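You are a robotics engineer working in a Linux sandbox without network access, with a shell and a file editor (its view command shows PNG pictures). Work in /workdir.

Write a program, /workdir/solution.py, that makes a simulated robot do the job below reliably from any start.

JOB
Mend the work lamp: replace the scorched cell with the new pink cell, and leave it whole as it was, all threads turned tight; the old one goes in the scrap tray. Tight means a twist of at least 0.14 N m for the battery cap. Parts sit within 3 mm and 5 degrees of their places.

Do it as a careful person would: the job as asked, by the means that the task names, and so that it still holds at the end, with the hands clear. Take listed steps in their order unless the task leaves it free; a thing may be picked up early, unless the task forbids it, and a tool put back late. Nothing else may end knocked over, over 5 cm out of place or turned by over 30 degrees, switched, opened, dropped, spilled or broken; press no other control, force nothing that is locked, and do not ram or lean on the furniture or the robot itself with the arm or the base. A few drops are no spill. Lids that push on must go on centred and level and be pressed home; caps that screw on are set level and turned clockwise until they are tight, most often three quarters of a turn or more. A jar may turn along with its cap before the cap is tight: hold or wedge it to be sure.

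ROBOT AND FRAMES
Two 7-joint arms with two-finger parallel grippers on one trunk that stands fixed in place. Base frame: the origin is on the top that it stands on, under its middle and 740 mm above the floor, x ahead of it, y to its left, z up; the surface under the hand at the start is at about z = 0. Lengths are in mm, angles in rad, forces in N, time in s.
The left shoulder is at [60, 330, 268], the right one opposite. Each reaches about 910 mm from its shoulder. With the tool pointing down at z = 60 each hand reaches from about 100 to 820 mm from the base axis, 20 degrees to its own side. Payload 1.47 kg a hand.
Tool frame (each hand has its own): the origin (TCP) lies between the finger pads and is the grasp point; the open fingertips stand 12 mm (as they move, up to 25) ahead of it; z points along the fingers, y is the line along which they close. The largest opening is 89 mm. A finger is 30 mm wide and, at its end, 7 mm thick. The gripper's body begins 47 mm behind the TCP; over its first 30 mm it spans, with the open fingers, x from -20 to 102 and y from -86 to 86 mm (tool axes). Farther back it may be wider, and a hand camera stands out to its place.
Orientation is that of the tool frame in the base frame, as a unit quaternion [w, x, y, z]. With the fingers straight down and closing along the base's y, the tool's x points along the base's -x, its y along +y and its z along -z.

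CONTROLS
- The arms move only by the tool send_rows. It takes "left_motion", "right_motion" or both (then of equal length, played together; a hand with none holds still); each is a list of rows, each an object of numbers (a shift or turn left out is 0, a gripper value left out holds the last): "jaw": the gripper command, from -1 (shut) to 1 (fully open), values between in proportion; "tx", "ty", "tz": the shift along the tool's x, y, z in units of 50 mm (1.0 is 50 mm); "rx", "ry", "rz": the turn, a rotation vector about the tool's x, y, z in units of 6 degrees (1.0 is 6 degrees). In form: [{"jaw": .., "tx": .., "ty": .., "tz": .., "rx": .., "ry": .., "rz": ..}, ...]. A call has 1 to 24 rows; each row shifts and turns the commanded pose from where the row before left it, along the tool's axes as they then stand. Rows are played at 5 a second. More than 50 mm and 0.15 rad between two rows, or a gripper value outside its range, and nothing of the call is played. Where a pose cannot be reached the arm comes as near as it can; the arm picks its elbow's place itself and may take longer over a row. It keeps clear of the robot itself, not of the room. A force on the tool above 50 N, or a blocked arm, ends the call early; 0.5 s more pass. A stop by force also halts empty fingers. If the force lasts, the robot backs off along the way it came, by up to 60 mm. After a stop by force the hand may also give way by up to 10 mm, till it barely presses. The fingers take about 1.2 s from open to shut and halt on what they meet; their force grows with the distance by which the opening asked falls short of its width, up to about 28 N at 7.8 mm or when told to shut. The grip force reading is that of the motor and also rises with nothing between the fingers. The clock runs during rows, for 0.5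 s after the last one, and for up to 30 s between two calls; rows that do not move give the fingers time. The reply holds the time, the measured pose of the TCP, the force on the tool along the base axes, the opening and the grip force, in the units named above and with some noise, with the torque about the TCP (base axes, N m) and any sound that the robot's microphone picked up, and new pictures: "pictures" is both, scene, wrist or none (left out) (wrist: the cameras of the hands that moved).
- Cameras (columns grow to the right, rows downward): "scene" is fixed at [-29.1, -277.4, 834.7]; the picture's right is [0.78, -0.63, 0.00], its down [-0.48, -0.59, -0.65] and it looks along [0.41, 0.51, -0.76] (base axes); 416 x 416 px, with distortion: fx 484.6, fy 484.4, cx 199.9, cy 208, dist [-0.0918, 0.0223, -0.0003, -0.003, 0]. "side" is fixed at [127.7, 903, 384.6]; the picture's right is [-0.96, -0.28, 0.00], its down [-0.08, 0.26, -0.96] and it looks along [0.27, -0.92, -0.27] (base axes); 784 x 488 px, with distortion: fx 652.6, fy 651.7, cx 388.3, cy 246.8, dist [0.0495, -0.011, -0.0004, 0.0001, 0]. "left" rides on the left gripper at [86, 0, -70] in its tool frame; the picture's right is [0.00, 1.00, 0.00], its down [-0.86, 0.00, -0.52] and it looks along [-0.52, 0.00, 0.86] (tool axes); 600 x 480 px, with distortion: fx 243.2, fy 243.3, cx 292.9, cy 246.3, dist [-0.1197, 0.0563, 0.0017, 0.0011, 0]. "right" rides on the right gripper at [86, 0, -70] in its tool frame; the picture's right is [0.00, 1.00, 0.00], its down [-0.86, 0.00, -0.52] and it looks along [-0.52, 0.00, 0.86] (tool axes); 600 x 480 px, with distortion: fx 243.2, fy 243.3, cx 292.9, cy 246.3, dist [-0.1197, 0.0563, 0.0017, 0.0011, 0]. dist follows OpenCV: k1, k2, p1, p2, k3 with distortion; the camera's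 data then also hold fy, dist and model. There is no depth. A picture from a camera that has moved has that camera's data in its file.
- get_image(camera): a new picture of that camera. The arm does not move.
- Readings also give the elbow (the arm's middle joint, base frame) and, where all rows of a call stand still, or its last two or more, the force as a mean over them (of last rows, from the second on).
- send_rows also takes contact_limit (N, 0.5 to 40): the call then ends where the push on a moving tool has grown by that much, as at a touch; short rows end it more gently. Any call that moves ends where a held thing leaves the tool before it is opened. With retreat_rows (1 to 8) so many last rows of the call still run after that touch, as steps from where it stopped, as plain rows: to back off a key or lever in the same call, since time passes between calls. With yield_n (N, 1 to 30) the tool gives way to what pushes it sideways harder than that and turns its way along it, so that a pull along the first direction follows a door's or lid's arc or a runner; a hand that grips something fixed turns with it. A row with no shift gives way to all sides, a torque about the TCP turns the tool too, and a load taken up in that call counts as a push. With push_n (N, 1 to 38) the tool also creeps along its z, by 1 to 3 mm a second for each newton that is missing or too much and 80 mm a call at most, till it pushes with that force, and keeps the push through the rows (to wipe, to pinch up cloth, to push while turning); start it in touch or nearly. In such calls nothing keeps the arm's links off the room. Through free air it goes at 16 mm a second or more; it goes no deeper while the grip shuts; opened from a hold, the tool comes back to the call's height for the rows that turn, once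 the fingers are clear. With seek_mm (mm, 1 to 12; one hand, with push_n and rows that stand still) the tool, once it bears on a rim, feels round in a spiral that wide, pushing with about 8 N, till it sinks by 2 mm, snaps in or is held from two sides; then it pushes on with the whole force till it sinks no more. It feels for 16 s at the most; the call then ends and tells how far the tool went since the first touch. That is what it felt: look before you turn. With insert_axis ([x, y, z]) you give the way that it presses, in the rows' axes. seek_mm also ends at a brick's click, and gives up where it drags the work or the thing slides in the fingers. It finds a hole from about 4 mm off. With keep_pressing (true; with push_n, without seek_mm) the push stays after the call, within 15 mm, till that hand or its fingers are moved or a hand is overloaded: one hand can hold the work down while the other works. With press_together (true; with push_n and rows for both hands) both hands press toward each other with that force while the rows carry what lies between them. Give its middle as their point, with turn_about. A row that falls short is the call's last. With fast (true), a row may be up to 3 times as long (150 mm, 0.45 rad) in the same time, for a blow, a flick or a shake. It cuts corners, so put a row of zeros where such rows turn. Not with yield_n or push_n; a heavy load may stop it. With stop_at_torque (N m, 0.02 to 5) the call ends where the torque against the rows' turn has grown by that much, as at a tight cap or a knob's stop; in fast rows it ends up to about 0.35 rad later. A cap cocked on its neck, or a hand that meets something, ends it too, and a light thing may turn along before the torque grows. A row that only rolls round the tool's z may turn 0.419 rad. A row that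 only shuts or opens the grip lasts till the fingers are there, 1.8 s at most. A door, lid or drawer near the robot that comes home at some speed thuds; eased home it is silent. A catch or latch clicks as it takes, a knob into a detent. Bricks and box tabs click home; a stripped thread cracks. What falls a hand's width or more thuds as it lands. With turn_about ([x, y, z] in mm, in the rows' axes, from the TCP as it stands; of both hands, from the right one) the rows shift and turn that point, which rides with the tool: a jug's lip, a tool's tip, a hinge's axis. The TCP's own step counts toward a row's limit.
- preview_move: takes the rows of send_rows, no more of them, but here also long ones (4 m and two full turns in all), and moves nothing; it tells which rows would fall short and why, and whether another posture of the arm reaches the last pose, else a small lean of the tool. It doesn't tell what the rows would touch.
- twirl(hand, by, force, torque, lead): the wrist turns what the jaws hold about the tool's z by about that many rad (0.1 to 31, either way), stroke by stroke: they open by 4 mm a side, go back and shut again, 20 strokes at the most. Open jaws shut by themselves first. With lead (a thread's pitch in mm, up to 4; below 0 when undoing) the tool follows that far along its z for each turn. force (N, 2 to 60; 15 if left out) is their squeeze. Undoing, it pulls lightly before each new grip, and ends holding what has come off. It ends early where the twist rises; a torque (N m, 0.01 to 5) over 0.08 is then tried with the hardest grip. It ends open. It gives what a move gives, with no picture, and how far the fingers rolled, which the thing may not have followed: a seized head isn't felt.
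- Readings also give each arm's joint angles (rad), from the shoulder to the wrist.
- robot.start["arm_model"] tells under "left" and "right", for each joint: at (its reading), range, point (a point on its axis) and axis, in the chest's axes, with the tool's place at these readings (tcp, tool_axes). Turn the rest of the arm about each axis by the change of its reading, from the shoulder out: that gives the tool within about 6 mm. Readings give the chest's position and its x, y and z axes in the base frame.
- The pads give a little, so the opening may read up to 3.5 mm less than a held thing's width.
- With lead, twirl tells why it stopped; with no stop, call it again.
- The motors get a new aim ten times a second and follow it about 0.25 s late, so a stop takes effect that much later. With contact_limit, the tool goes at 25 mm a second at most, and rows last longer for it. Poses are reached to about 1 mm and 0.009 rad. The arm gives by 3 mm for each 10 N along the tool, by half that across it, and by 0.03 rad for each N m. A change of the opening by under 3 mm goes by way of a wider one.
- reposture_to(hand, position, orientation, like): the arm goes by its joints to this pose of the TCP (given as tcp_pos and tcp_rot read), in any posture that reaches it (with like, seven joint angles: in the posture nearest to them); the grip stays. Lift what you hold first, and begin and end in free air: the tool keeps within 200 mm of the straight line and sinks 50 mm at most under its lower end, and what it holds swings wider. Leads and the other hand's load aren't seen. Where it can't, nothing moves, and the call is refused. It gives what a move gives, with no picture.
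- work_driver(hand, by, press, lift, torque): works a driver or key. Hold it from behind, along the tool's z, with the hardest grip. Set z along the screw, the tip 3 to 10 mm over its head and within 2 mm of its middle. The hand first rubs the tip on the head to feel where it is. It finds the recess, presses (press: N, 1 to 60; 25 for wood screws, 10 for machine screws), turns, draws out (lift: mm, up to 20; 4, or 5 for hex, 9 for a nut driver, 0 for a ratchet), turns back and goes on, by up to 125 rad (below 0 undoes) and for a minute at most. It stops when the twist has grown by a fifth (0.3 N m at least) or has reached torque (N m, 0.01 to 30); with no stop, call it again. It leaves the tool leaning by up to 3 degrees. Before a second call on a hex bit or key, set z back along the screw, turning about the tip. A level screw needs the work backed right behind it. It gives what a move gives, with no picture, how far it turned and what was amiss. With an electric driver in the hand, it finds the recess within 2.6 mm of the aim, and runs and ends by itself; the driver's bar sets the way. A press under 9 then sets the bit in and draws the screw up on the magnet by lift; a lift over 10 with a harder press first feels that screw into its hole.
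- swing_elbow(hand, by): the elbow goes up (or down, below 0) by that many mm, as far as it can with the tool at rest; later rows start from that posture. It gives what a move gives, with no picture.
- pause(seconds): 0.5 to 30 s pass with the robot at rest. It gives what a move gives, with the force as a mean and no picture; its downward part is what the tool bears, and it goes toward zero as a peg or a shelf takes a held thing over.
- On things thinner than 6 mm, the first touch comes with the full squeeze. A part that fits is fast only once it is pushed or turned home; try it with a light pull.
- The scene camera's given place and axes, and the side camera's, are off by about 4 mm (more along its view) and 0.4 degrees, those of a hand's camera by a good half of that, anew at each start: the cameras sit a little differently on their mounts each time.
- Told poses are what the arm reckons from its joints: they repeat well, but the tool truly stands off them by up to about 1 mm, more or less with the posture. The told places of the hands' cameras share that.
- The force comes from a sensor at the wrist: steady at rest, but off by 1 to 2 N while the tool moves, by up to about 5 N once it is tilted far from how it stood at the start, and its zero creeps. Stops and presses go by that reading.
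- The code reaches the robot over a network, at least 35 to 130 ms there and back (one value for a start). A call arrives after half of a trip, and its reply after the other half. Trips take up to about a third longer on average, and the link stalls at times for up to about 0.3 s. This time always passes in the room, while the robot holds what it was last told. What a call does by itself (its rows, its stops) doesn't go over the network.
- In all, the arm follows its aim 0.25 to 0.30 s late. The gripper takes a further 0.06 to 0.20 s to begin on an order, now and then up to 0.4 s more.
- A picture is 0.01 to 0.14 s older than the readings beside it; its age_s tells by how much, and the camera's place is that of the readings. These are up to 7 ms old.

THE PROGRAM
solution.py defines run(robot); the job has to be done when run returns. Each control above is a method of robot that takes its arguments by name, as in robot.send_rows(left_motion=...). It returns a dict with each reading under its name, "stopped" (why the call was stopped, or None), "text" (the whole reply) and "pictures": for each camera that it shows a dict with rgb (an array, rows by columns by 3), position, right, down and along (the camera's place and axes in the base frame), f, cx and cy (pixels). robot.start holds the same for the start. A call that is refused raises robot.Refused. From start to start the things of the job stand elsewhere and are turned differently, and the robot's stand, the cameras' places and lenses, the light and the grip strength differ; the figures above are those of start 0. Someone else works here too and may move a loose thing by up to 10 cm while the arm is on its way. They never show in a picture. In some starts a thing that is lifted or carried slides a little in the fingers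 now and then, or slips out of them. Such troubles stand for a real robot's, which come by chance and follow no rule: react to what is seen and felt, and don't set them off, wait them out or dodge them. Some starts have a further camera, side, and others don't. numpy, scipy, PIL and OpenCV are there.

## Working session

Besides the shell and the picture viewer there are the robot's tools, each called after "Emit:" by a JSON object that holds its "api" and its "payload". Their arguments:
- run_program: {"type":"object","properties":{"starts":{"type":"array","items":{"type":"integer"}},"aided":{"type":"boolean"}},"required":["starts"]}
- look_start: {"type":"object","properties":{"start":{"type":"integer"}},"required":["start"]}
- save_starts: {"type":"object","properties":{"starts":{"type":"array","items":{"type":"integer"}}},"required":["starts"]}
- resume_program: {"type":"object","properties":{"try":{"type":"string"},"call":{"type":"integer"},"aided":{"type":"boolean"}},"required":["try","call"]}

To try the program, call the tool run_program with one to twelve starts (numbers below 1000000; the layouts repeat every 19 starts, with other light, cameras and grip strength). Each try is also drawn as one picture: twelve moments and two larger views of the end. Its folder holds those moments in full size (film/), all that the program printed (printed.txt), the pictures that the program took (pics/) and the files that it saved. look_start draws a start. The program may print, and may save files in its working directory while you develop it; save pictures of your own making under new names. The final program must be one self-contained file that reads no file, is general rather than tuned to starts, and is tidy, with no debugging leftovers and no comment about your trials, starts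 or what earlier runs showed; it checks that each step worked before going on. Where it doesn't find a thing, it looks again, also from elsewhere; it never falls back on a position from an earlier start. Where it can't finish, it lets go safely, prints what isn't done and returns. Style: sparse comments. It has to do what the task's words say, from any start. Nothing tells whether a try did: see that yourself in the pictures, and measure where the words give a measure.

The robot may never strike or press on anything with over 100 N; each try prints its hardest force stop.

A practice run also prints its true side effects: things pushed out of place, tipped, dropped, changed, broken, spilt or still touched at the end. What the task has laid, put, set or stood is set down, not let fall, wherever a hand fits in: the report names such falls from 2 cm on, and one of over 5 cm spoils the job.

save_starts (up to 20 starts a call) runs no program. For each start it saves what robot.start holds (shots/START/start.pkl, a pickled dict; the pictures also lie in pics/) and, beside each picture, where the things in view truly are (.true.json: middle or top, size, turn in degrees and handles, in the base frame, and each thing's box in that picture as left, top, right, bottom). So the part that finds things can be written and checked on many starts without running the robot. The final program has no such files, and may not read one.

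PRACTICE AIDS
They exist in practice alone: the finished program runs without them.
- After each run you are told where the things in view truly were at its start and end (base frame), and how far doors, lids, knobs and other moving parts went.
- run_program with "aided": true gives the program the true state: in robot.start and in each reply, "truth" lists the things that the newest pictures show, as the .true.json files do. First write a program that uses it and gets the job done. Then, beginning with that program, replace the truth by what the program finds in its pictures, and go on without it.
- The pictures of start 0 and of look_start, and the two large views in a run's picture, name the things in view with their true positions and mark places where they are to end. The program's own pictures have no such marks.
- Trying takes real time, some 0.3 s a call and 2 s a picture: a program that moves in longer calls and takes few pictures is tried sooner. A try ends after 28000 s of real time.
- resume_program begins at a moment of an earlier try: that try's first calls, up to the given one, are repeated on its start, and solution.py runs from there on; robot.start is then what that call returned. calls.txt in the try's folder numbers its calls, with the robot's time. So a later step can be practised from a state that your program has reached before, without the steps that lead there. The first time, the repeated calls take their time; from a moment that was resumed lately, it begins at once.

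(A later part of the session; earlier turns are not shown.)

View /workdir/v/a.jpg

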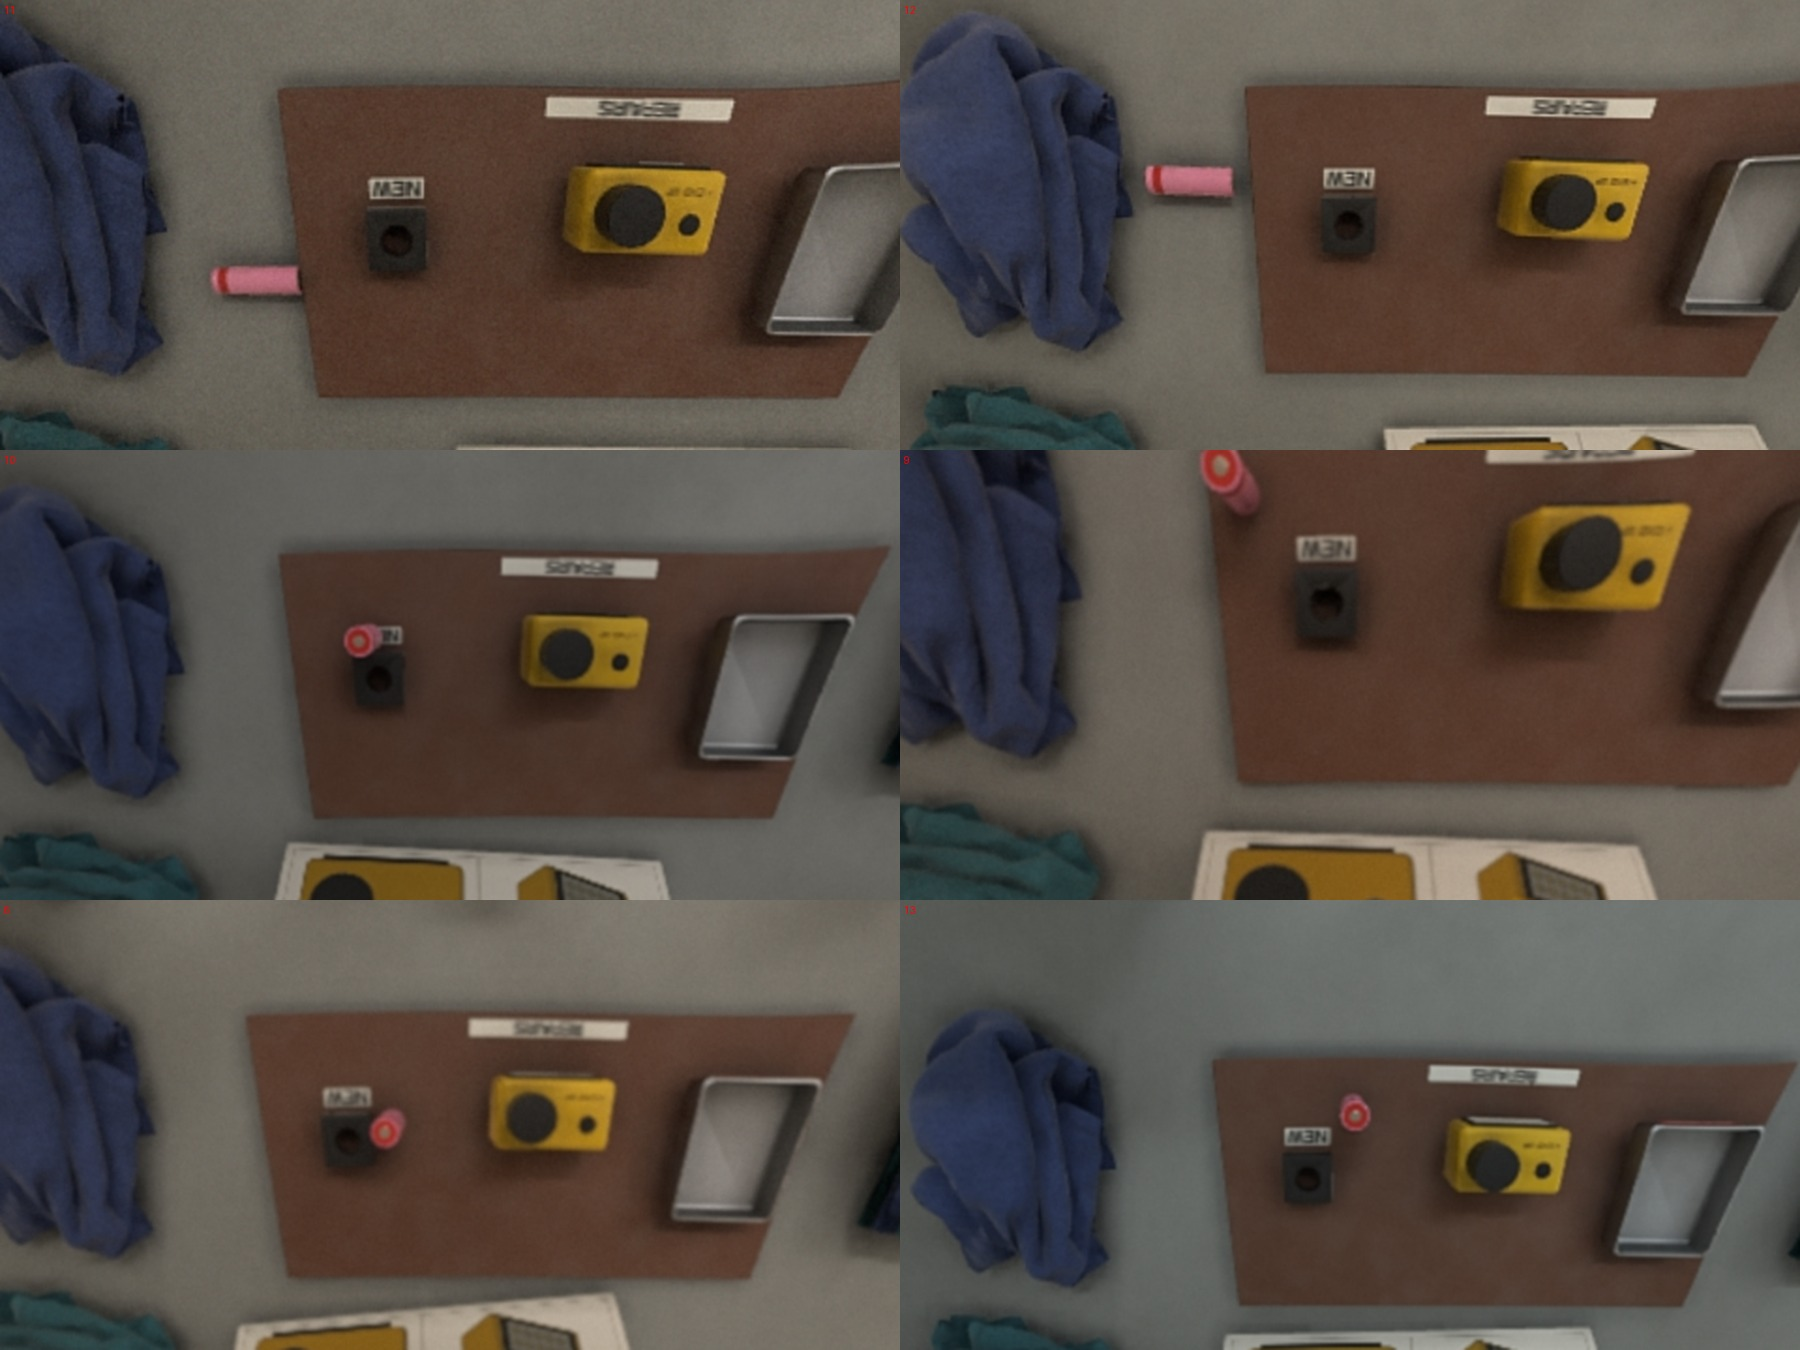

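View /workdir/v/b.jpg

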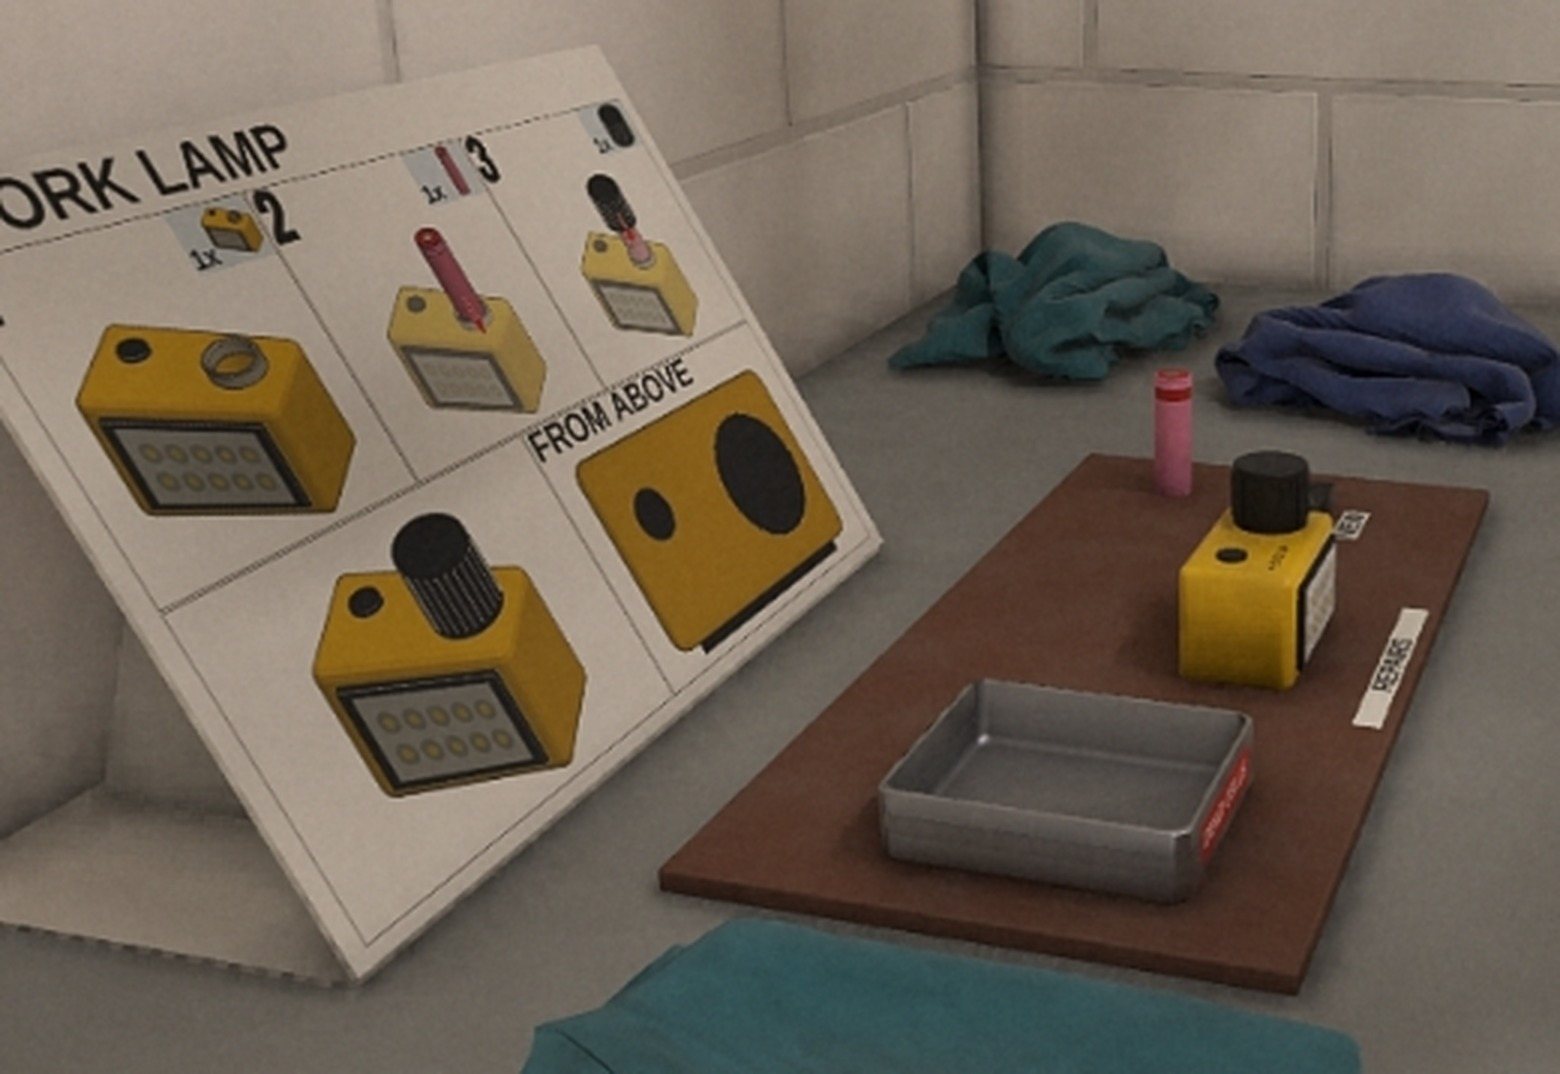

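```bash
cd /workdir; mkdir -p dev; cat > dev/base.py <<'E'
import numpy as np, pickle, cv2, time
from scipy.spatial.transform import Rotation as Rot

def quat2R(q): return Rot.from_quat([q[1],q[2],q[3],q[0]]).as_matrix()
def R2quat(R):
    q=Rot.from_matrix(R).as_quat(); return [float(q[3]),float(q[0]),float(q[1]),float(q[2])]
def down(az):
    x=np.array([np.cos(az),np.sin(az),0]); z=np.array([0,0,-1.]); return np.c_[x,np.cross(z,x),z]
def ry(a): return Rot.from_rotvec([0,a,0]).as_matrix()
D=np.pi/180
class B:
    def __init__(s,robot):
        s.r=robot; s.last=robot.start; s.n=0; s.truth={}; s.take(robot.start)
    def take(s,rep):
        s.last=rep
        for t in rep.get('truth') or []:
            if isinstance(t,dict): s.truth[t['name']]=t
        return rep
    def pose(s,h): return np.array(s.last[h+'_tcp_pos'],float),quat2R(s.last[h+'_tcp_rot'])
    def show(s,h,tag=''):
        L=s.last; p,R=s.pose(h)
        print(tag,L['time_s'],h[0],p,'az %.1f'%(np.arctan2(R[1,0],R[0,0])/D),'z',R[:,2].round(3),'F',L[h+'_contact_force'],'T',L[h+'_torque'],'w',L[h+'_gripper_width'],'g',L[h+'_grasp_force'],'stop',L['stopped'],[l for l in L['text'].split('\n') if not l.startswith(('left_','right_','chest','time_s'))])
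    def rows(s,h,p,R=None,step=40,turn=0.14,jaw=None):
        p0,R0=s.pose(h); p=np.array(p,float)
        if R is None: R=R0
        rv=Rot.from_matrix(R0.T@R).as_rotvec()
        n=max(1,int(np.ceil(max(np.linalg.norm(p-p0)/step,np.linalg.norm(rv)/turn))))
        out=[]
        for i in range(n):
            Ri=R0@Rot.from_rotvec(rv*i/n).as_matrix(); t=Ri.T@(p-p0)/n/50; r=rv/n/(6*D)
            d=dict(zip(('tx','ty','tz','rx','ry','rz'),map(float,[*t,*r])))
            if jaw is not None: d['jaw']=jaw
            out.append(d)
        return out
    def go(s,h,p,R=None,step=40,turn=0.14,jaw=None,**k):
        rows=s.rows(h,p,R,step,turn,jaw)
        for i in range(0,len(rows),24):
            s.take(s.r.send_rows(**{h+'_motion':rows[i:i+24]},**k))
            if s.last['stopped']: break
        s.show(h,'go %s'%np.round(p,1))
    def send(s,h,rows,**k):
        s.take(s.r.send_rows(**{h+'_motion':rows},**k)); s.show(h,'send')
    def jaw(s,h,w):
        s.take(s.r.send_rows(**{h+'_motion':[{'jaw':float(np.clip(w/44.5-1,-1,1))}]})); s.show(h,'jaw %s'%w)
    def pic(s,c,tag=''):
        rep=s.r.get_image(camera=c); 
        for t in rep.get('truth') or []:
            s.truth[t['name']]=t
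        s.n+=1
        pickle.dump(rep,open('p%02d_%s_%s.pkl'%(s.n,c,tag),'wb')); return rep
    def tr(s,*names):
        for n in names or ('work lamp','battery cap','scorched cell','pink cell'):
            t=s.truth.get(n)
            if t: print('   T',n,t['centre'],t['yaw'],t['tilt'],t['foot_top_z'],t['size'])
E
cat > dev/e1.py <<'E'
def run(robot):
    b=B(robot); print(type(robot.start['truth'])); b.tr(); print([a for a in dir(robot) if not a.startswith('_')])
    c=np.array(b.truth['battery cap']['centre'])
    R=down(np.pi)
    b.go('right',[c[0]+40,c[1],190],R); r=b.pic('right'); print(r.keys()); print(r['text'])
    b.go('right',[c[0],c[1],130],R); b.pic('right')
    b.jaw('right',55)
    b.go('right',[c[0],c[1],110],R); b.pic('right')
    b.go('right',[c[0],c[1],100],R,contact_limit=5); b.pic('right'); b.pic('side')
    b.jaw('right',0); b.pic('right'); b.pic('side')
    for i in range(6):
        b.send('right',[{'rz':-0.25}]*2)
    b.pic('side'); b.tr()
    print(b.last['text'])
E
cat dev/base.py dev/e1.py > solution.py
```

```text
(no output)
```

Emit:
{"api": "run_program", "payload": {"starts": [0], "aided": true}}

```text
start 0: the program ran to its end; ended at 14 s after 20 calls; force stops 0; side effects: lamp cap is still touched; picture: runs/002_start0/film.png
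truly, at the start (base frame, mm): pink cell middle [419.0, -103.0, 45.0], turned 105.0 degrees; battery cap middle [322.0, 70.0, 79.0], turned -90.0 degrees; scrap tin top [352.0, 267.0, 14.0], turned -90.0 degrees; scrap tray middle [352.0, 267.0, 25.0], turned -90.0 degrees; work lamp middle [320.0, 92.0, 40.0], turned -90.0 degrees; folded t-shirt middle [317.0, 535.0, 52.0], turned -90.0 degrees; repair board middle [367.0, 92.0, 13.0], turned -90.0 degrees; work lamp leaflet middle [646.0, 214.0, 133.0], turned -90.0 degrees; folded t-shirt middle [322.0, 530.0, 31.0], turned -89.0 degrees; folded t-shirt middle [325.0, 534.0, 10.0], turned -91.0 degrees; blue t-shirt middle [329.0, -350.0, 25.0], its own corners (two of the hem, then the upper outer ends) [[328.0, -265.0, 2.0], [296.0, -349.0, 14.0], [429.0, -328.0, 1.0], [255.0, -335.0, 1.0]], the middle of its top edge [416.0, -417.0, 3.0], 19% lying open
truly, at the end (base frame, mm): pink cell middle [419.0, -103.0, 45.0], turned 105.0 degrees; battery cap middle [321.0, 70.0, 79.0], turned -72.0 degrees; scrap tin top [352.0, 267.0, 14.0], turned -90.0 degrees; work lamp middle [315.0, 91.0, 40.0], turned -77.0 degrees; repair board middle [367.0, 92.0, 13.0], turned -90.0 degrees; scrap tray middle [352.0, 267.0, 25.0], turned -90.0 degrees; work lamp leaflet middle [646.0, 214.0, 133.0], turned -90.0 degrees; folded t-shirt middle [317.0, 535.0, 52.0], turned -90.0 degrees; folded t-shirt middle [322.0, 530.0, 31.0], turned -89.0 degrees; blue t-shirt middle [329.0, -350.0, 25.0], its own corners (two of the hem, then the upper outer ends) [[328.0, -265.0, 2.0], [296.0, -349.0, 14.0], [429.0, -328.0, 1.0], [255.0, -335.0, 1.0]], the middle of its top edge [416.0, -417.0, 3.0], 19% lying open; folded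 t-shirt middle [325.0, 534.0, 10.0], turned -91.0 degrees
op None ["right joints allow a turn about the tool's z of: [5.934, -1.047]"]
jaw 0 8.0 r [322.4  70.  101.2] az 180.0 z [ 0.002  0.002 -1.   ] F [-0.7, 1.7, 0.8] T [-0.02, -0.03, 0.0] w 34.7 g 28.2 stop None ["right joints allow a turn about the tool's z of: [5.934, -1.047]"]
send 9.3 r [321.8  69.4 101. ] az -177.1 z [ 0.    -0.006 -1.   ] F [-1.5, 0.1, 3.0] T [-0.1, -0.1, -0.09] w 34.7 g 27.5 stop None ["right joints allow a turn about the tool's z of: [5.411, -0.873]"]
send 10.3 r [322.1  68.9 101. ] az -174.6 z [ 0.002 -0.006 -1.   ] F [-0.6, -0.3, 3.0] T [0.02, 0.0, -0.17] w 34.7 g 27.5 stop None ["right joints allow a turn about the tool's z of: [5.411, -0.873]"]
send 11.3 r [323.2  68.7 100.9] az -171.5 z [ 0.003 -0.008 -1.   ] F [-0.1, -0.9, 2.8] T [0.03, -0.06, -0.21] w 34.7 g 27.8 stop None ["right joints allow a turn about the tool's z of: [6.109, -0.873]"]
send 12.3 r [323.2  68.9 100.9] az -168.6 z [ 0.003 -0.006 -1.   ] F [0.5, -1.0, 3.1] T [-0.02, -0.06, -0.18] w 34.7 g 28.0 stop None ["right joints allow a turn about the tool's z of: [5.585, -0.698]"]
send 13.3 r [323.   69.5 100.9] az -165.4 z [ 0.005 -0.005 -1.   ] F [1.0, -0.6, 3.0] T [-0.01, -0.05, -0.16] w 34.7 g 27.4 stop None ["right joints allow a turn about the tool's z of: [5.585, -0.698]"]
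send 14.3 r [321.7  70.2 101. ] az -162.1 z [ 0.004 -0.001 -1.   ] F [-0.9, 2.3, 2.3] T [0.01, 0.0, -0.08] w 34.7 g 28.0 stop None ["right joints allow a turn about the tool's z of: [6.283, -0.698]"]
   T work lamp [315.0, 91.0, 40.0] -77.0 0 [10.0, 70.0] [90.0, 55.0, 60.0]
   T battery cap [321.0, 70.0, 79.0] -72.0 0 [64.0, 93.0] [35.0, 35.0, 29.0]
   T pink cell [419.0, -103.0, 45.0] 105.0 0 [10.0, 80.0] [21.0, 21.0, 70.0]
time_s: 14.3
left_tcp_pos: [355.7, 296.4, 376.5]
left_tcp_rot: [0.0, 0.0, 1.0, 0.0]
left_contact_force: [-0.2, 0.5, -0.2]
left_torque: [-0.08, -0.03, -0.01]
left_gripper_width: 88.8
left_grasp_force: 0.0
left_joint angles: [0.986, -0.745, -0.532, 2.128, -0.353, 1.679, -2.604]
left_elbow: [-9.1, 481.9, 513.9]
right_tcp_pos: [321.7, 70.2, 101.0]
right_tcp_rot: [0.002, -0.156, 0.988, -0.001]
right_contact_force: [-0.9, 2.3, 2.3]
right_torque: [0.01, 0.0, -0.08]
right_gripper_width: 34.7
right_grasp_force: 28.0
right_joint angles: [0.843, 0.206, 0.154, 2.183, -0.052, 0.754, -2.424]
right_elbow: [127.9, -242.0, 543.9]
right joints allow a turn about the tool's z of: [6.283, -0.698]
chest position: [0.0, 0.0, 268.2]
chest axes: [[1.0, 0.0, 0.0], [0.0, 1.0, 0.0], [0.0, 0.0, 1.0]]
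```

```bash
cd /workdir/runs/002_start0; ls . pics film; head -c 2500 printed.txt; cat calls.txt | cut -c1-150 | head -8; cat > /workdir/mont.py <<'E'
import sys,glob,pickle
from PIL import Image,ImageDraw
import argparse
a=argparse.ArgumentParser(); a.add_argument('f',nargs='+'); a.add_argument('-c',type=int,default=3); a.add_argument('-s',type=float,default=1); a.add_argument('-b',default=None); a.add_argument('-o',default='/workdir/v/m.jpg')
a=a.parse_args(); ims=[]
for f in a.f:
    if f.endswith('.pkl'):
        d=pickle.load(open(f,'rb')); p=list(d['pictures'].values())[0] if 'pictures' in d else d; im=Image.fromarray(p['rgb'])
    else: im=Image.open(f).convert('RGB')
    if a.b: im=im.crop(tuple(map(int,a.b.split(','))))
    im=im.resize((int(im.width*a.s),int(im.height*a.s)),Image.LANCZOS); ImageDraw.Draw(im).text((3,3),f[-32:],fill='red'); ims.append(im)
w=max(i.width for i in ims);h=max(i.height for i in ims);c=min(a.c,len(ims))
W=Image.new('RGB',(w*c,h*((len(ims)+c-1)//c)))
for i,im in enumerate(ims): W.paste(im,(i%c*w,i//c*h))
W.save(a.o,quality=92)
E
python3 /workdir/mont.py p0[1-6]*.pkl -b 0,0,600,480
```

```text
.:
calls.txt
film
film.png
p01_right_.pkl
p02_right_.pkl
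p03_right_.pkl
p04_right_.pkl
p05_side_.pkl
p06_right_.pkl
p07_side_.pkl
p08_side_.pkl
pics
printed.txt
solution.py

film:
00_0s.png
01_0s.png
02_5s.png
03_5s.png
04_5s.png
05_5s.png
06_11s.png
07_11s.png
08_11s.png
09_11s.png
10_14s.png
11_14s.png

pics:
000_left.json
000_left.png
000_right.json
000_right.png
000_scene.json
000_scene.png
000_side.json
000_side.png
002_right.json
002_right.png
004_right.json
004_right.png
008_right.json
008_right.png
010_right.json
010_right.png
011_side.json
011_side.png
013_right.json
013_right.png
014_side.json
014_side.png
022_side.json
022_side.png
<class 'list'>
   T work lamp [320.0, 92.0, 40.0] -90.0 0 [10.0, 70.0] [90.0, 55.0, 60.0]
   T battery cap [322.0, 70.0, 79.0] -90.0 0 [64.0, 93.0] [35.0, 35.0, 29.0]
   T pink cell [419.0, -103.0, 45.0] 105.0 0 [10.0, 80.0] [21.0, 21.0, 70.0]
['Refused', 'start']
go [362.  70. 190.] 1.9 r [361.5  70.4 190. ] az -180.0 z [ 0.002 -0.002 -1.   ] F [0.0, -0.1, 0.1] T [0.02, 0.0, -0.01] w 88.8 g 0.0 stop None ["right joints allow a turn about the tool's z of: [5.236, -0.873]"]
dict_keys(['stopped', 'text', 'taken', 'truth', 'pictures'])
taken
go [322.  70. 130.] 3.0 r [322.4  69.4 130.1] az 180.0 z [ 0.004  0.    -1.   ] F [0.0, 0.2, -0.2] T [-0.04, 0.0, -0.01] w 88.8 g 0.1 stop None ["right joints allow a turn about the tool's z of: [5.236, -0.873]"]
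jaw 55 4.5 r [322.2  69.3 129.6] az 180.0 z [ 0.002  0.    -1.   ] F [-0.1, 0.2, -0.1] T [-0.03, -0.03, -0.01] w 54.9 g 0.1 stop None ["right joints allow a turn about the tool's z of: [5.236, -0.873]"]
go [322.  70. 110.] 5.3 r [321.9  71.  109.8] az -180.0 z [-0.006  0.006 -1.   ] F [-0.3, -0.1, -0.2] T [0.01, -0.04, -0.01] w 54.9 g 0.1 stop None ["right joints allow a turn about the tool's z of: [5.236, -0.873]"]
go [322.  70. 100.] 6.4 r [322.6  69.3 100.6] az 180.0 z [ 0.002  0.    -1.   ] F [-0.3, 0.3, 0.1] T [-0.04, -0.06, 0.0] w 54.9 g 0.1 stop None ["right joints allow a turn about the tool's z of: [5.934, -1.047]"]
jaw 0 8.0 r [322.4  70.  101.2] az 180.0 z [ 0.002  0.002 -1.   ] F [-0.7, 1.7, 0.8] T [-0.02, -0.03, 0.0] w 34.7 g 28.2 stop None ["right joints allow a turn about the tool's z of: [5.934, -1.047]"]
send 9.3 r [321.8  69.4 101. ] az -177.1 z [ 0.    -0.006 -1.   ] F [-1.5, 0.1, 3.0] T [-0.1, -0.1, -0.09] w 34.7 g 27.5 stop None ["right joints allow a turn about the tool's z of: [5.411, -0.873]"]
send 10.3 r [322.1  68.9 101. ] az -174.6 z [ 0.002 -0.006 -1.   ] F [-0.6, -0.3, 3.0] T [0.02, 0.0, -0.17] w 34.7 g 27.5 stop None ["right joints allow a turn about the tool's z of: [5.411, -0.873]"]
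send 11.3 r [323.2  68.7 100.9] az -171.5 z [ 0.003 -0.008 -1.   ] F [-0.1, -0.9, 2.8] T [0.03, -0.06, -0.21] w 34.7 g 27.8 stop None ["right joints allow a turn about the tool's z of: [6.109, -0.873]"]
send 12.3 r [323.2  68.9 100.9] az -168.6 z [ 0.003 -0.006 -1.   ] F [0.5, -1.0, 3.1] T [-0.02, -0.06, -0.18] w 34.7 g 28.0 stop None ["right joints allow a turn about the tool's z of: [5.585, -0.698]"]
send 13.3 r [323.   69.5 100.9] az -165.4 z [ 0.005 -0.005 -1.   ] F [1.0, -0.6, 3.0] T [-0.01, -0.05,1 1.9 s send_rows
2 1.9 s get_image
3 3.0 s send_rows
4 3.1 s get_image
5 4.5 s send_rows
6 5.3 s send_rows
7 5.4 s get_image
8 6.4 s send_rows
```

View /workdir/v/m.jpg

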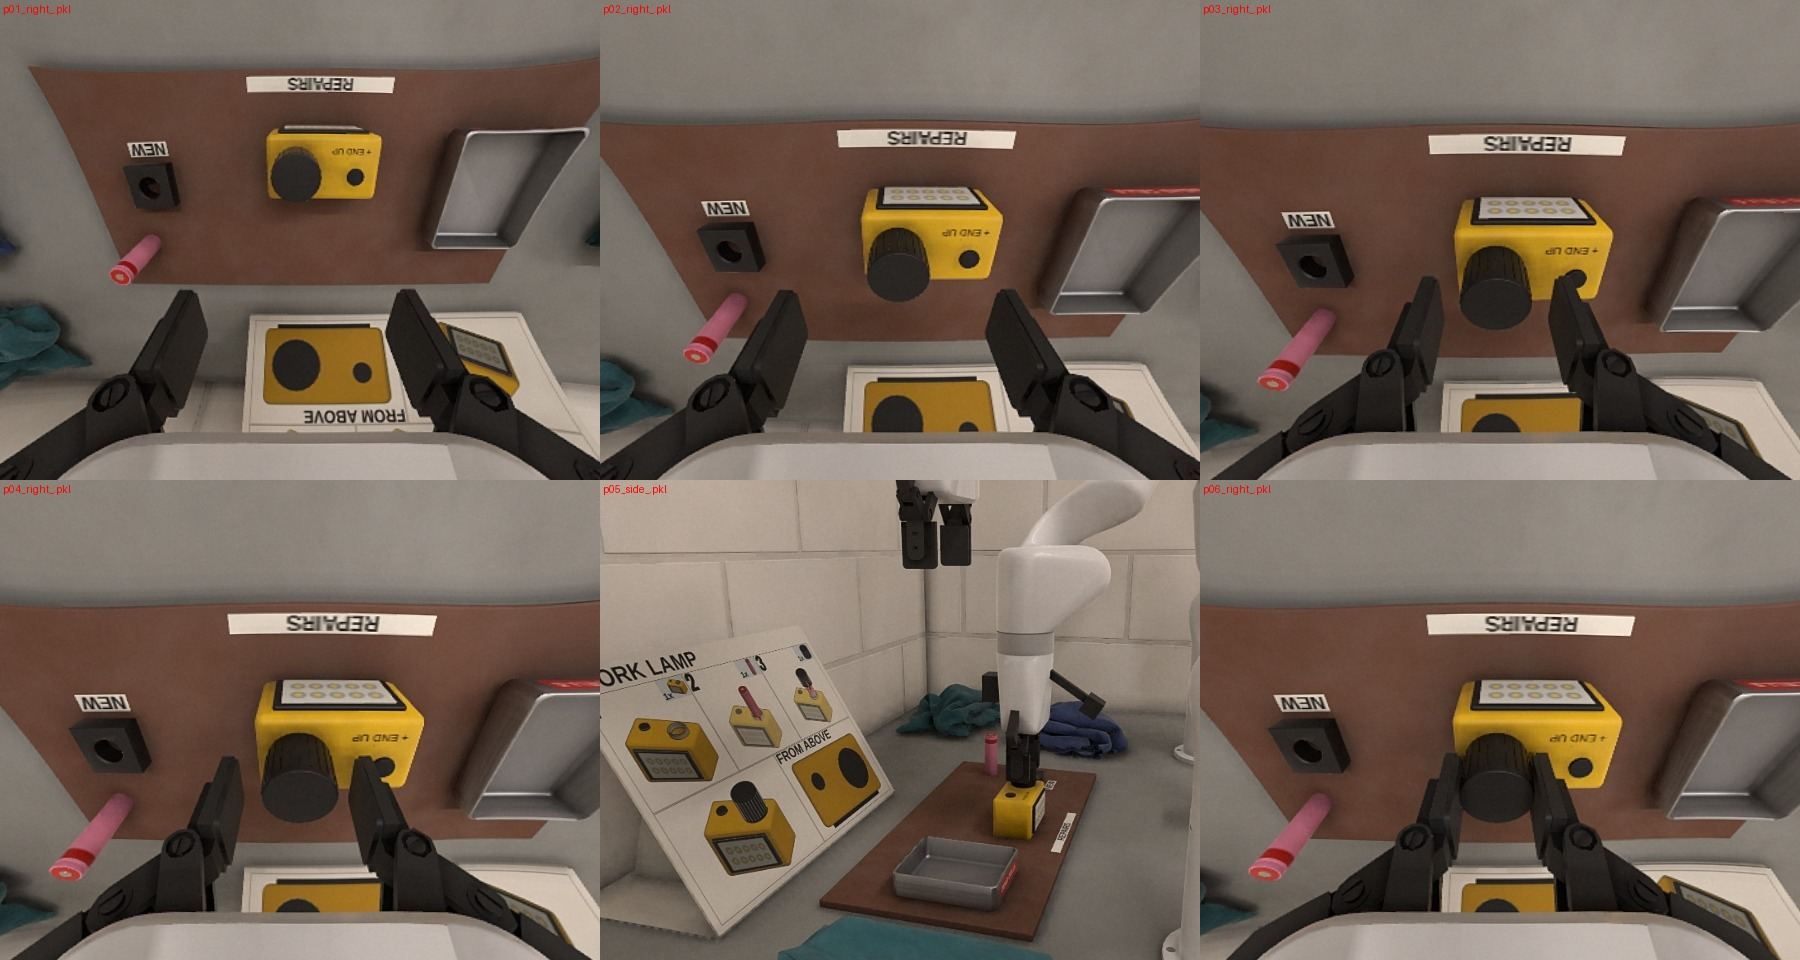

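```bash
cd /workdir; python3 - <<'E'
s=open('dev/base.py').read()
s=s.replace("class B:","""LOG=open('log.txt','w')
def print(*a):
    LOG.write(' '.join(str(x) for x in a)+'\\n'); LOG.flush()
class B:""").replace("('left_','right_','chest','time_s')","('left_','right_','chest','time_s','right joints','left joints')")
open('dev/base.py','w').write(s)
E
cat > dev/e2.py <<'E'
def run(robot):
    b=B(robot)
    c=np.array(b.truth['battery cap']['centre'])
    R=down(np.pi)
    b.go('left',[250,520,160],down(196*D)); b.pic('side')
    b.jaw('left',35); b.pic('side')
    b.go('left',[250,520,160],down(286*D)); b.pic('side')
    b.jaw('left',0); b.pic('side')
    b.go('left',[300,400,300],R)
    b.go('right',[c[0],c[1],130],R,jaw=0.2)
    for i in range(2): b.send('right',[{'tx':0}]*2)
    for i in range(4): b.send('right',[{'tz':0.2*(-1)**i}])
    for i in range(6): b.send('right',[{'ty':0.005}])
    for i in range(6): b.send('right',[{'ty':-0.005}])
    b.go('right',[c[0],c[1],98],R)
    b.jaw('right',0)
    b.send('right',[{'tx':0}]*3,push_n=15)
    for i in range(6):
        b.send('right',[{'rz':-0.25}]*2,push_n=15)
    b.pic('right'); b.tr()
    for i in range(8):
        b.take(robot.twirl(hand='right',by=-3.0,force=15,lead=-2)); b.show('right','twirl')
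        b.pic('right'); b.tr()
        if b.last['right_gripper_width']<37: break
    p,R1=b.pose('right')
    b.go('right',p+[0,0,45]); b.pic('right'); b.pic('side'); b.tr()
E
cat dev/base.py dev/e2.py > solution.py
```

```text
(no output)
```

Emit:
{"api": "run_program", "payload": {"starts": [0], "aided": true}}

```text
start 0: the program ran to its end; ended at 225 s after 55 calls; force stops 0; side effects: lamp cap is still touched; picture: runs/003_start0/film.png
truly, at the start (base frame, mm): pink cell middle [419.0, -103.0, 45.0], turned 105.0 degrees; battery cap middle [322.0, 70.0, 79.0], turned -90.0 degrees; scrap tin top [352.0, 267.0, 14.0], turned -90.0 degrees; scrap tray middle [352.0, 267.0, 25.0], turned -90.0 degrees; work lamp middle [320.0, 92.0, 40.0], turned -90.0 degrees; folded t-shirt middle [317.0, 535.0, 52.0], turned -90.0 degrees; repair board middle [367.0, 92.0, 13.0], turned -90.0 degrees; work lamp leaflet middle [646.0, 214.0, 133.0], turned -90.0 degrees; folded t-shirt middle [322.0, 530.0, 31.0], turned -89.0 degrees; folded t-shirt middle [325.0, 534.0, 10.0], turned -91.0 degrees; blue t-shirt middle [329.0, -350.0, 25.0], its own corners (two of the hem, then the upper outer ends) [[328.0, -265.0, 2.0], [296.0, -349.0, 14.0], [429.0, -328.0, 1.0], [255.0, -335.0, 1.0]], the middle of its top edge [416.0, -417.0, 3.0], 19% lying open
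truly, at the end (base frame, mm): pink cell middle [419.0, -103.0, 45.0], turned 105.0 degrees; battery cap middle [326.0, 59.0, 133.0], turned 36.0 degrees; scorched cell middle [326.0, 59.0, 53.0], turned -48.0 degrees; scrap tin top [352.0, 267.0, 14.0], turned -90.0 degrees; work lamp middle [310.0, 74.0, 40.0], turned -48.0 degrees; repair board middle [367.0, 92.0, 13.0], turned -90.0 degrees; scrap tray middle [352.0, 267.0, 25.0], turned -90.0 degrees; folded t-shirt middle [317.0, 535.0, 52.0], turned -90.0 degrees; folded t-shirt middle [322.0, 530.0, 31.0], turned -89.0 degrees; folded t-shirt middle [325.0, 534.0, 10.0], turned -91.0 degrees; work lamp leaflet middle [646.0, 214.0, 133.0], turned -90.0 degrees; blue t-shirt middle [329.0, -350.0, 25.0], its own corners (two of the hem, then the upper outer ends) [[328.0, -265.0, 2.0], [296.0, -349.0, 14.0], [429.0, -328.0, 1.0], [255.0, -335.0, 1.0]], the middle of its top edge [416.0, -417.0, 3.0], 19% lying open
```

```bash
cd /workdir/runs; cd $(ls -d */ | tail -1); cat log.txt | cut -c1-420; python3 /workdir/mont.py p0[1-4]*.pkl -c 2
```

```text
go [250 520 160] 2.5 l [249.2 520.  159.7] az -164.0 z [-0.003 -0.006 -1.   ] F [-0.1, 0.0, 0.3] T [0.01, 0.0, -0.01] w 88.8 g 0.1 stop None []
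jaw 35 4.2 l [249.4 519.8 159.9] az -164.0 z [-0.004 -0.003 -1.   ] F [-0.4, 0.0, 0.2] T [0.0, -0.06, -0.01] w 34.7 g 0.1 stop None []
go [250 520 160] 7.3 l [250.  519.7 159.6] az -74.0 z [ 0.003  0.    -1.   ] F [-0.5, -0.1, -0.1] T [0.01, -0.08, -0.01] w 34.7 g 0.1 stop None []
jaw 0 8.8 l [250.  519.6 159.4] az -73.9 z [ 0.003  0.    -1.   ] F [-0.3, -0.1, -0.1] T [0.02, -0.04, -0.01] w 0.0 g 22.8 stop None []
go [300 400 300] 12.4 l [300.1 399.7 299.6] az -179.9 z [ 0.006  0.002 -1.   ] F [-0.5, 0.1, 0.0] T [-0.02, -0.07, -0.01] w 0.0 g 23.1 stop None []
go [322.  70. 130.] 14.6 r [322.   70.  129.8] az -179.9 z [ 0.002 -0.002 -1.   ] F [-0.3, -0.3, 0.3] T [0.06, -0.05, 0.0] w 52.9 g 0.1 stop None []
send 15.6 r [322.   69.5 129.7] az 180.0 z [ 0.002  0.    -1.   ] F [-0.1, 0.2, -0.2] T [-0.02, -0.02, 0.0] w 52.9 g 0.0 stop None []
send 16.6 r [322.1  69.6 129.7] az 180.0 z [ 0.002  0.    -1.   ] F [-0.1, 0.0, -0.2] T [0.01, -0.02, 0.0] w 52.9 g 0.0 stop None []
send 17.4 r [322.3  70.2 120. ] az 180.0 z [ 0.002  0.    -1.   ] F [-0.4, -0.1, 0.1] T [0.02, -0.06, 0.0] w 52.9 g 0.1 stop None []
send 18.2 r [321.7  69.3 129.4] az 180.0 z [ 0.002  0.    -1.   ] F [-0.3, -0.4, -0.4] T [0.05, -0.04, -0.01] w 52.9 g 0.0 stop None []
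send 19.1 r [322.3  70.1 119.7] az 180.0 z [ 0.002  0.    -1.   ] F [-0.9, -0.1, 0.4] T [0.01, -0.13, -0.01] w 52.9 g 0.1 stop None []
send 19.9 r [322.2  70.  129.8] az 180.0 z [ 0.002  0.    -1.   ] F [0.0, 0.1, 0.0] T [-0.01, 0.0, -0.02] w 52.9 g 0.0 stop None []
send 20.7 r [322.3  70.1 129.7] az 180.0 z [ 0.002  0.    -1.   ] F [-0.2, 0.0, 0.2] T [0.0, -0.03, -0.02] w 52.9 g 0.0 stop None []
send 21.5 r [322.3  70.1 129.7] az 180.0 z [ 0.002  0.    -1.   ] F [-0.3, -0.1, 0.1] T [0.01, -0.05, -0.01] w 52.9 g 0.1 stop None []
send 22.3 r [322.3  70.1 129.7] az 180.0 z [ 0.002  0.    -1.   ] F [-0.2, 0.0, 0.1] T [0.0, -0.04, -0.02] w 52.9 g 0.0 stop None []
send 23.2 r [322.3  70.1 129.7] az 180.0 z [ 0.002  0.    -1.   ] F [-0.3, 0.1, 0.1] T [-0.01, -0.06, -0.02] w 52.9 g 0.1 stop None []
send 24.0 r [322.3  70.1 129.7] az 180.0 z [ 0.002  0.    -1.   ] F [-0.3, 0.0, 0.2] T [0.0, -0.05, -0.02] w 52.9 g 0.1 stop None []
send 24.8 r [322.1  71.8 129.7] az -179.9 z [ 0.002  0.    -1.   ] F [0.1, -0.1, -0.3] T [0.01, 0.01, -0.02] w 52.9 g 0.0 stop None []
send 25.6 r [322.1  71.6 129.6] az 180.0 z [ 0.002  0.    -1.   ] F [0.0, 0.0, -0.5] T [0.0, 0.01, -0.01] w 52.9 g 0.0 stop None []
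send 26.6 r [322.2  70.2 129.4] az 180.0 z [ 0.002  0.    -1.   ] F [-0.5, 0.2, -0.1] T [-0.02, -0.07, 0.0] w 52.9 g 0.0 stop None []
send 27.4 r [322.2  70.3 129.5] az 180.0 z [ 0.002  0.    -1.   ] F [-0.3, -0.1, 0.0] T [0.01, -0.05, -0.01] w 52.9 g 0.0 stop None []
send 28.2 r [322.2  70.3 129.5] az 180.0 z [ 0.002  0.    -1.   ] F [-0.4, 0.0, 0.0] T [-0.01, -0.06, -0.01] w 52.9 g 0.0 stop None []
send 29.0 r [322.2  70.3 129.5] az 180.0 z [ 0.002  0.    -1.   ] F [-0.2, 0.2, 0.2] T [-0.02, -0.03, 0.0] w 52.9 g 0.0 stop None []
send 29.9 r [322.2  70.3 129.5] az 180.0 z [ 0.002  0.    -1.   ] F [-0.3, 0.1, 0.1] T [-0.01, -0.04, -0.01] w 52.9 g 0.2 stop None []
go [322.  70.  98.] 30.7 r [321.7  69.8  98.7] az 180.0 z [ 0.002  0.002 -1.   ] F [-0.2, 0.4, 0.2] T [-0.05, -0.03, 0.0] w 52.9 g 0.2 stop None []
jaw 0 32.1 r [321.4  70.   98.6] az -179.9 z [ 0.002  0.002 -1.   ] F [-0.8, 2.3, 1.0] T [-0.01, -0.06, -0.01] w 34.7 g 27.9 stop None []
send 33.3 r [321.7  70.3  98.6] az -179.9 z [ 0.002  0.    -1.   ] F [-4.8, -3.2, 15.6] T [-0.14, 0.13, -0.01] w 34.7 g 27.3 stop None []
send 34.3 r [321.9  70.3  98.6] az -177.3 z [-0.002  0.004 -1.   ] F [-5.1, -2.3, 13.7] T [0.0, 0.0, -0.24] w 34.7 g 27.9 stop None []
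send 35.3 r [322.1  70.3  98.5] az -174.5 z [-0.004  0.004 -1.   ] F [-3.9, -3.3, 13.9] T [-0.04, 0.0, -0.25] w 34.7 g 28.0 stop None []
send 36.4 r [322.2  70.3  98.4] az -171.6 z [-0.     0.006 -1.   ] F [-3.9, -3.9, 15.6] T [-0.12, 0.11, -0.24] w 34.7 g 27.9 stop None []
send 37.4 r [322.3  70.6  98.4] az -168.7 z [-0.004  0.002 -1.   ] F [-4.2, -3.8, 16.0] T [-0.09, 0.05, -0.22] w 34.7 g 28.2 stop None []
send 38.4 r [322.3  70.6  98.3] az -165.6 z [ 0.003  0.004 -1.   ] F [-3.7, -3.1, 13.9] T [-0.1, 0.04, -0.19] w 34.7 g 28.0 stop None []
send 39.4 r [322.4  70.7  98.2] az -162.3 z [ 0.001  0.004 -1.   ] F [-4.0, -3.8, 16.1] T [-0.17, 0.1, -0.16] w 34.7 g 27.9 stop None []
   T work lamp [321.0, 92.0, 40.0] -89.0 0 [10.0, 70.0] [90.0, 55.0, 60.0]
   T battery cap [322.0, 70.0, 79.0] -74.0 0 [64.0, 93.0] [35.0, 35.0, 29.0]
   T pink cell [419.0, -103.0, 45.0] 105.0 0 [10.0, 80.0] [21.0, 21.0, 70.0]
twirl 68.5 r [323.3  68.2  99.2] az -170.9 z [-0.002 -0.006 -1.   ] F [-0.2, 0.2, -0.4] T [-0.02, -0.03, 0.0] w 52.1 g 0.1 stop None ['fingers rolled: -3.002', 'strokes: 3']
   T work lamp [319.0, 88.0, 40.0] -84.0 0 [10.0, 70.0] [90.0, 55.0, 60.0]
   T battery cap [323.0, 67.0, 80.0] 97.0 0 [65.0, 94.0] [35.0, 35.0, 29.0]
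   T pink cell [419.0, -103.0, 45.0] 105.0 0 [10.0, 80.0] [21.0, 21.0, 70.0]
twirl 98.2 r [324.5  66.2 101.3] az -178.9 z [ 0.008 -0.016 -1.   ] F [-0.7, 0.0, 0.0] T [-0.01, -0.11, 0.0] w 52.1 g 0.0 stop None ['fingers rolled: -3.002', 'strokes: 3']
   T work lamp [314.0, 83.0, 40.0] -63.0 0 [10.0, 70.0] [90.0, 55.0, 60.0]
   T battery cap [325.0, 64.0, 80.0] -91.0 0 [66.0, 95.0] [35.0, 35.0, 29.0]
   T pink cell [419.0, -103.0, 45.0] 105.0 0 [10.0, 80.0] [21.0, 21.0, 70.0]
twirl 127.8 r [325.   64.4 102.7] az 173.4 z [ 0.019 -0.011 -1.   ] F [-0.8, 0.3, -0.1] T [-0.05, -0.12, 0.0] w 52.1 g 0.0 stop None ['fingers rolled: -3.002', 'strokes: 3']
   T work lamp [310.0, 79.0, 40.0] -49.0 0 [10.0, 70.0] [90.0, 55.0, 60.0]
   T battery cap [326.0, 64.0, 81.0] 81.0 0 [66.0, 95.0] [35.0, 35.0, 29.0]
   T pink cell [419.0, -103.0, 45.0] 105.0 0 [10.0, 80.0] [21.0, 21.0, 70.0]
twirl 157.4 r [324.3  62.4 104.9] az 165.3 z [ 0.03  0.   -1.  ] F [-0.3, -0.2, -0.2] T [0.03, -0.05, 0.0] w 52.1 g 0.1 stop None ['fingers rolled: -3.002', 'strokes: 3']
   T work lamp [309.0, 77.0, 40.0] -49.0 0 [10.0, 70.0] [90.0, 55.0, 60.0]
   T battery cap [324.0, 62.0, 82.0] -107.0 0 [67.0, 96.0] [35.0, 35.0, 29.0]
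   T pink cell [419.0, -103.0, 45.0] 105.0 0 [10.0, 80.0] [21.0, 21.0, 70.0]
twirl 177.9 r [322.8  61.8 107.6] az -142.8 z [ 0.028  0.01  -1.   ] F [-0.2, 0.1, 0.0] T [-0.01, -0.03, 0.0] w 52.1 g 0.0 stop None ['fingers rolled: -3.002', 'strokes: 3']
   T work lamp [310.0, 77.0, 40.0] -48.0 0 [10.0, 70.0] [90.0, 55.0, 60.0]
   T battery cap [326.0, 61.0, 82.0] 65.0 0 [68.0, 97.0] [35.0, 35.0, 29.0]
   T pink cell [419.0, -103.0, 45.0] 105.0 0 [10.0, 80.0] [21.0, 21.0, 70.0]
twirl 207.2 r [324.7  60.6 110.1] az -150.8 z [ 0.028  0.026 -0.999] F [-0.5, 0.1, 0.4] T [-0.02, -0.09, -0.02] w 52.1 g 0.0 stop None ['fingers rolled: -3.002', 'strokes: 3']
   T work lamp [311.0, 75.0, 40.0] -49.0 0 [10.0, 70.0] [90.0, 55.0, 60.0]
   T battery cap [326.0, 60.0, 83.0] -124.0 0 [69.0, 98.0] [35.0, 35.0, 29.0]
   T pink cell [419.0, -103.0, 45.0] 105.0 0 [10.0, 80.0] [21.0, 21.0, 70.0]
twirl 223.7 r [325.3  58.9 116.8] az -110.8 z [ 0.022  0.035 -0.999] F [-0.2, 0.0, -0.2] T [0.0, -0.04, -0.01] w 35.3 g 28.0 stop it has come off its thread and is still held ['fingers rolled: -2.793', 'strokes: 2', 'stopped: it has come off its thread and is still held']
   T work lamp [310.0, 74.0, 40.0] -48.0 0 [10.0, 70.0] [90.0, 55.0, 60.0]
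   T battery cap [326.0, 59.0, 89.0] 36.0 3 [73.0, 105.0] [35.0, 35.0, 29.0]
   T pink cell [419.0, -103.0, 45.0] 105.0 0 [10.0, 80.0] [21.0, 21.0, 70.0]
go [325.3  58.9 161.8] 224.8 r [324.8  58.6 161.4] az -110.8 z [ 0.022  0.035 -0.999] F [-0.4, 0.1, 0.2] T [-0.01, -0.06, -0.02] w 35.3 g 28.4 stop None []
   T work lamp [310.0, 74.0, 40.0] -48.0 0 [10.0, 70.0] [90.0, 55.0, 60.0]
   T battery cap [326.0, 59.0, 133.0] 36.0 3 [118.0, 149.0] [35.0, 35.0, 29.0]
   T scorched cell [326.0, 59.0, 53.0] -48.0 0 [18.0, 88.0] [21.0, 21.0, 70.0]
   T pink cell [419.0, -103.0, 45.0] 105.0 0 [10.0, 80.0] [21.0, 21.0, 70.0]
```

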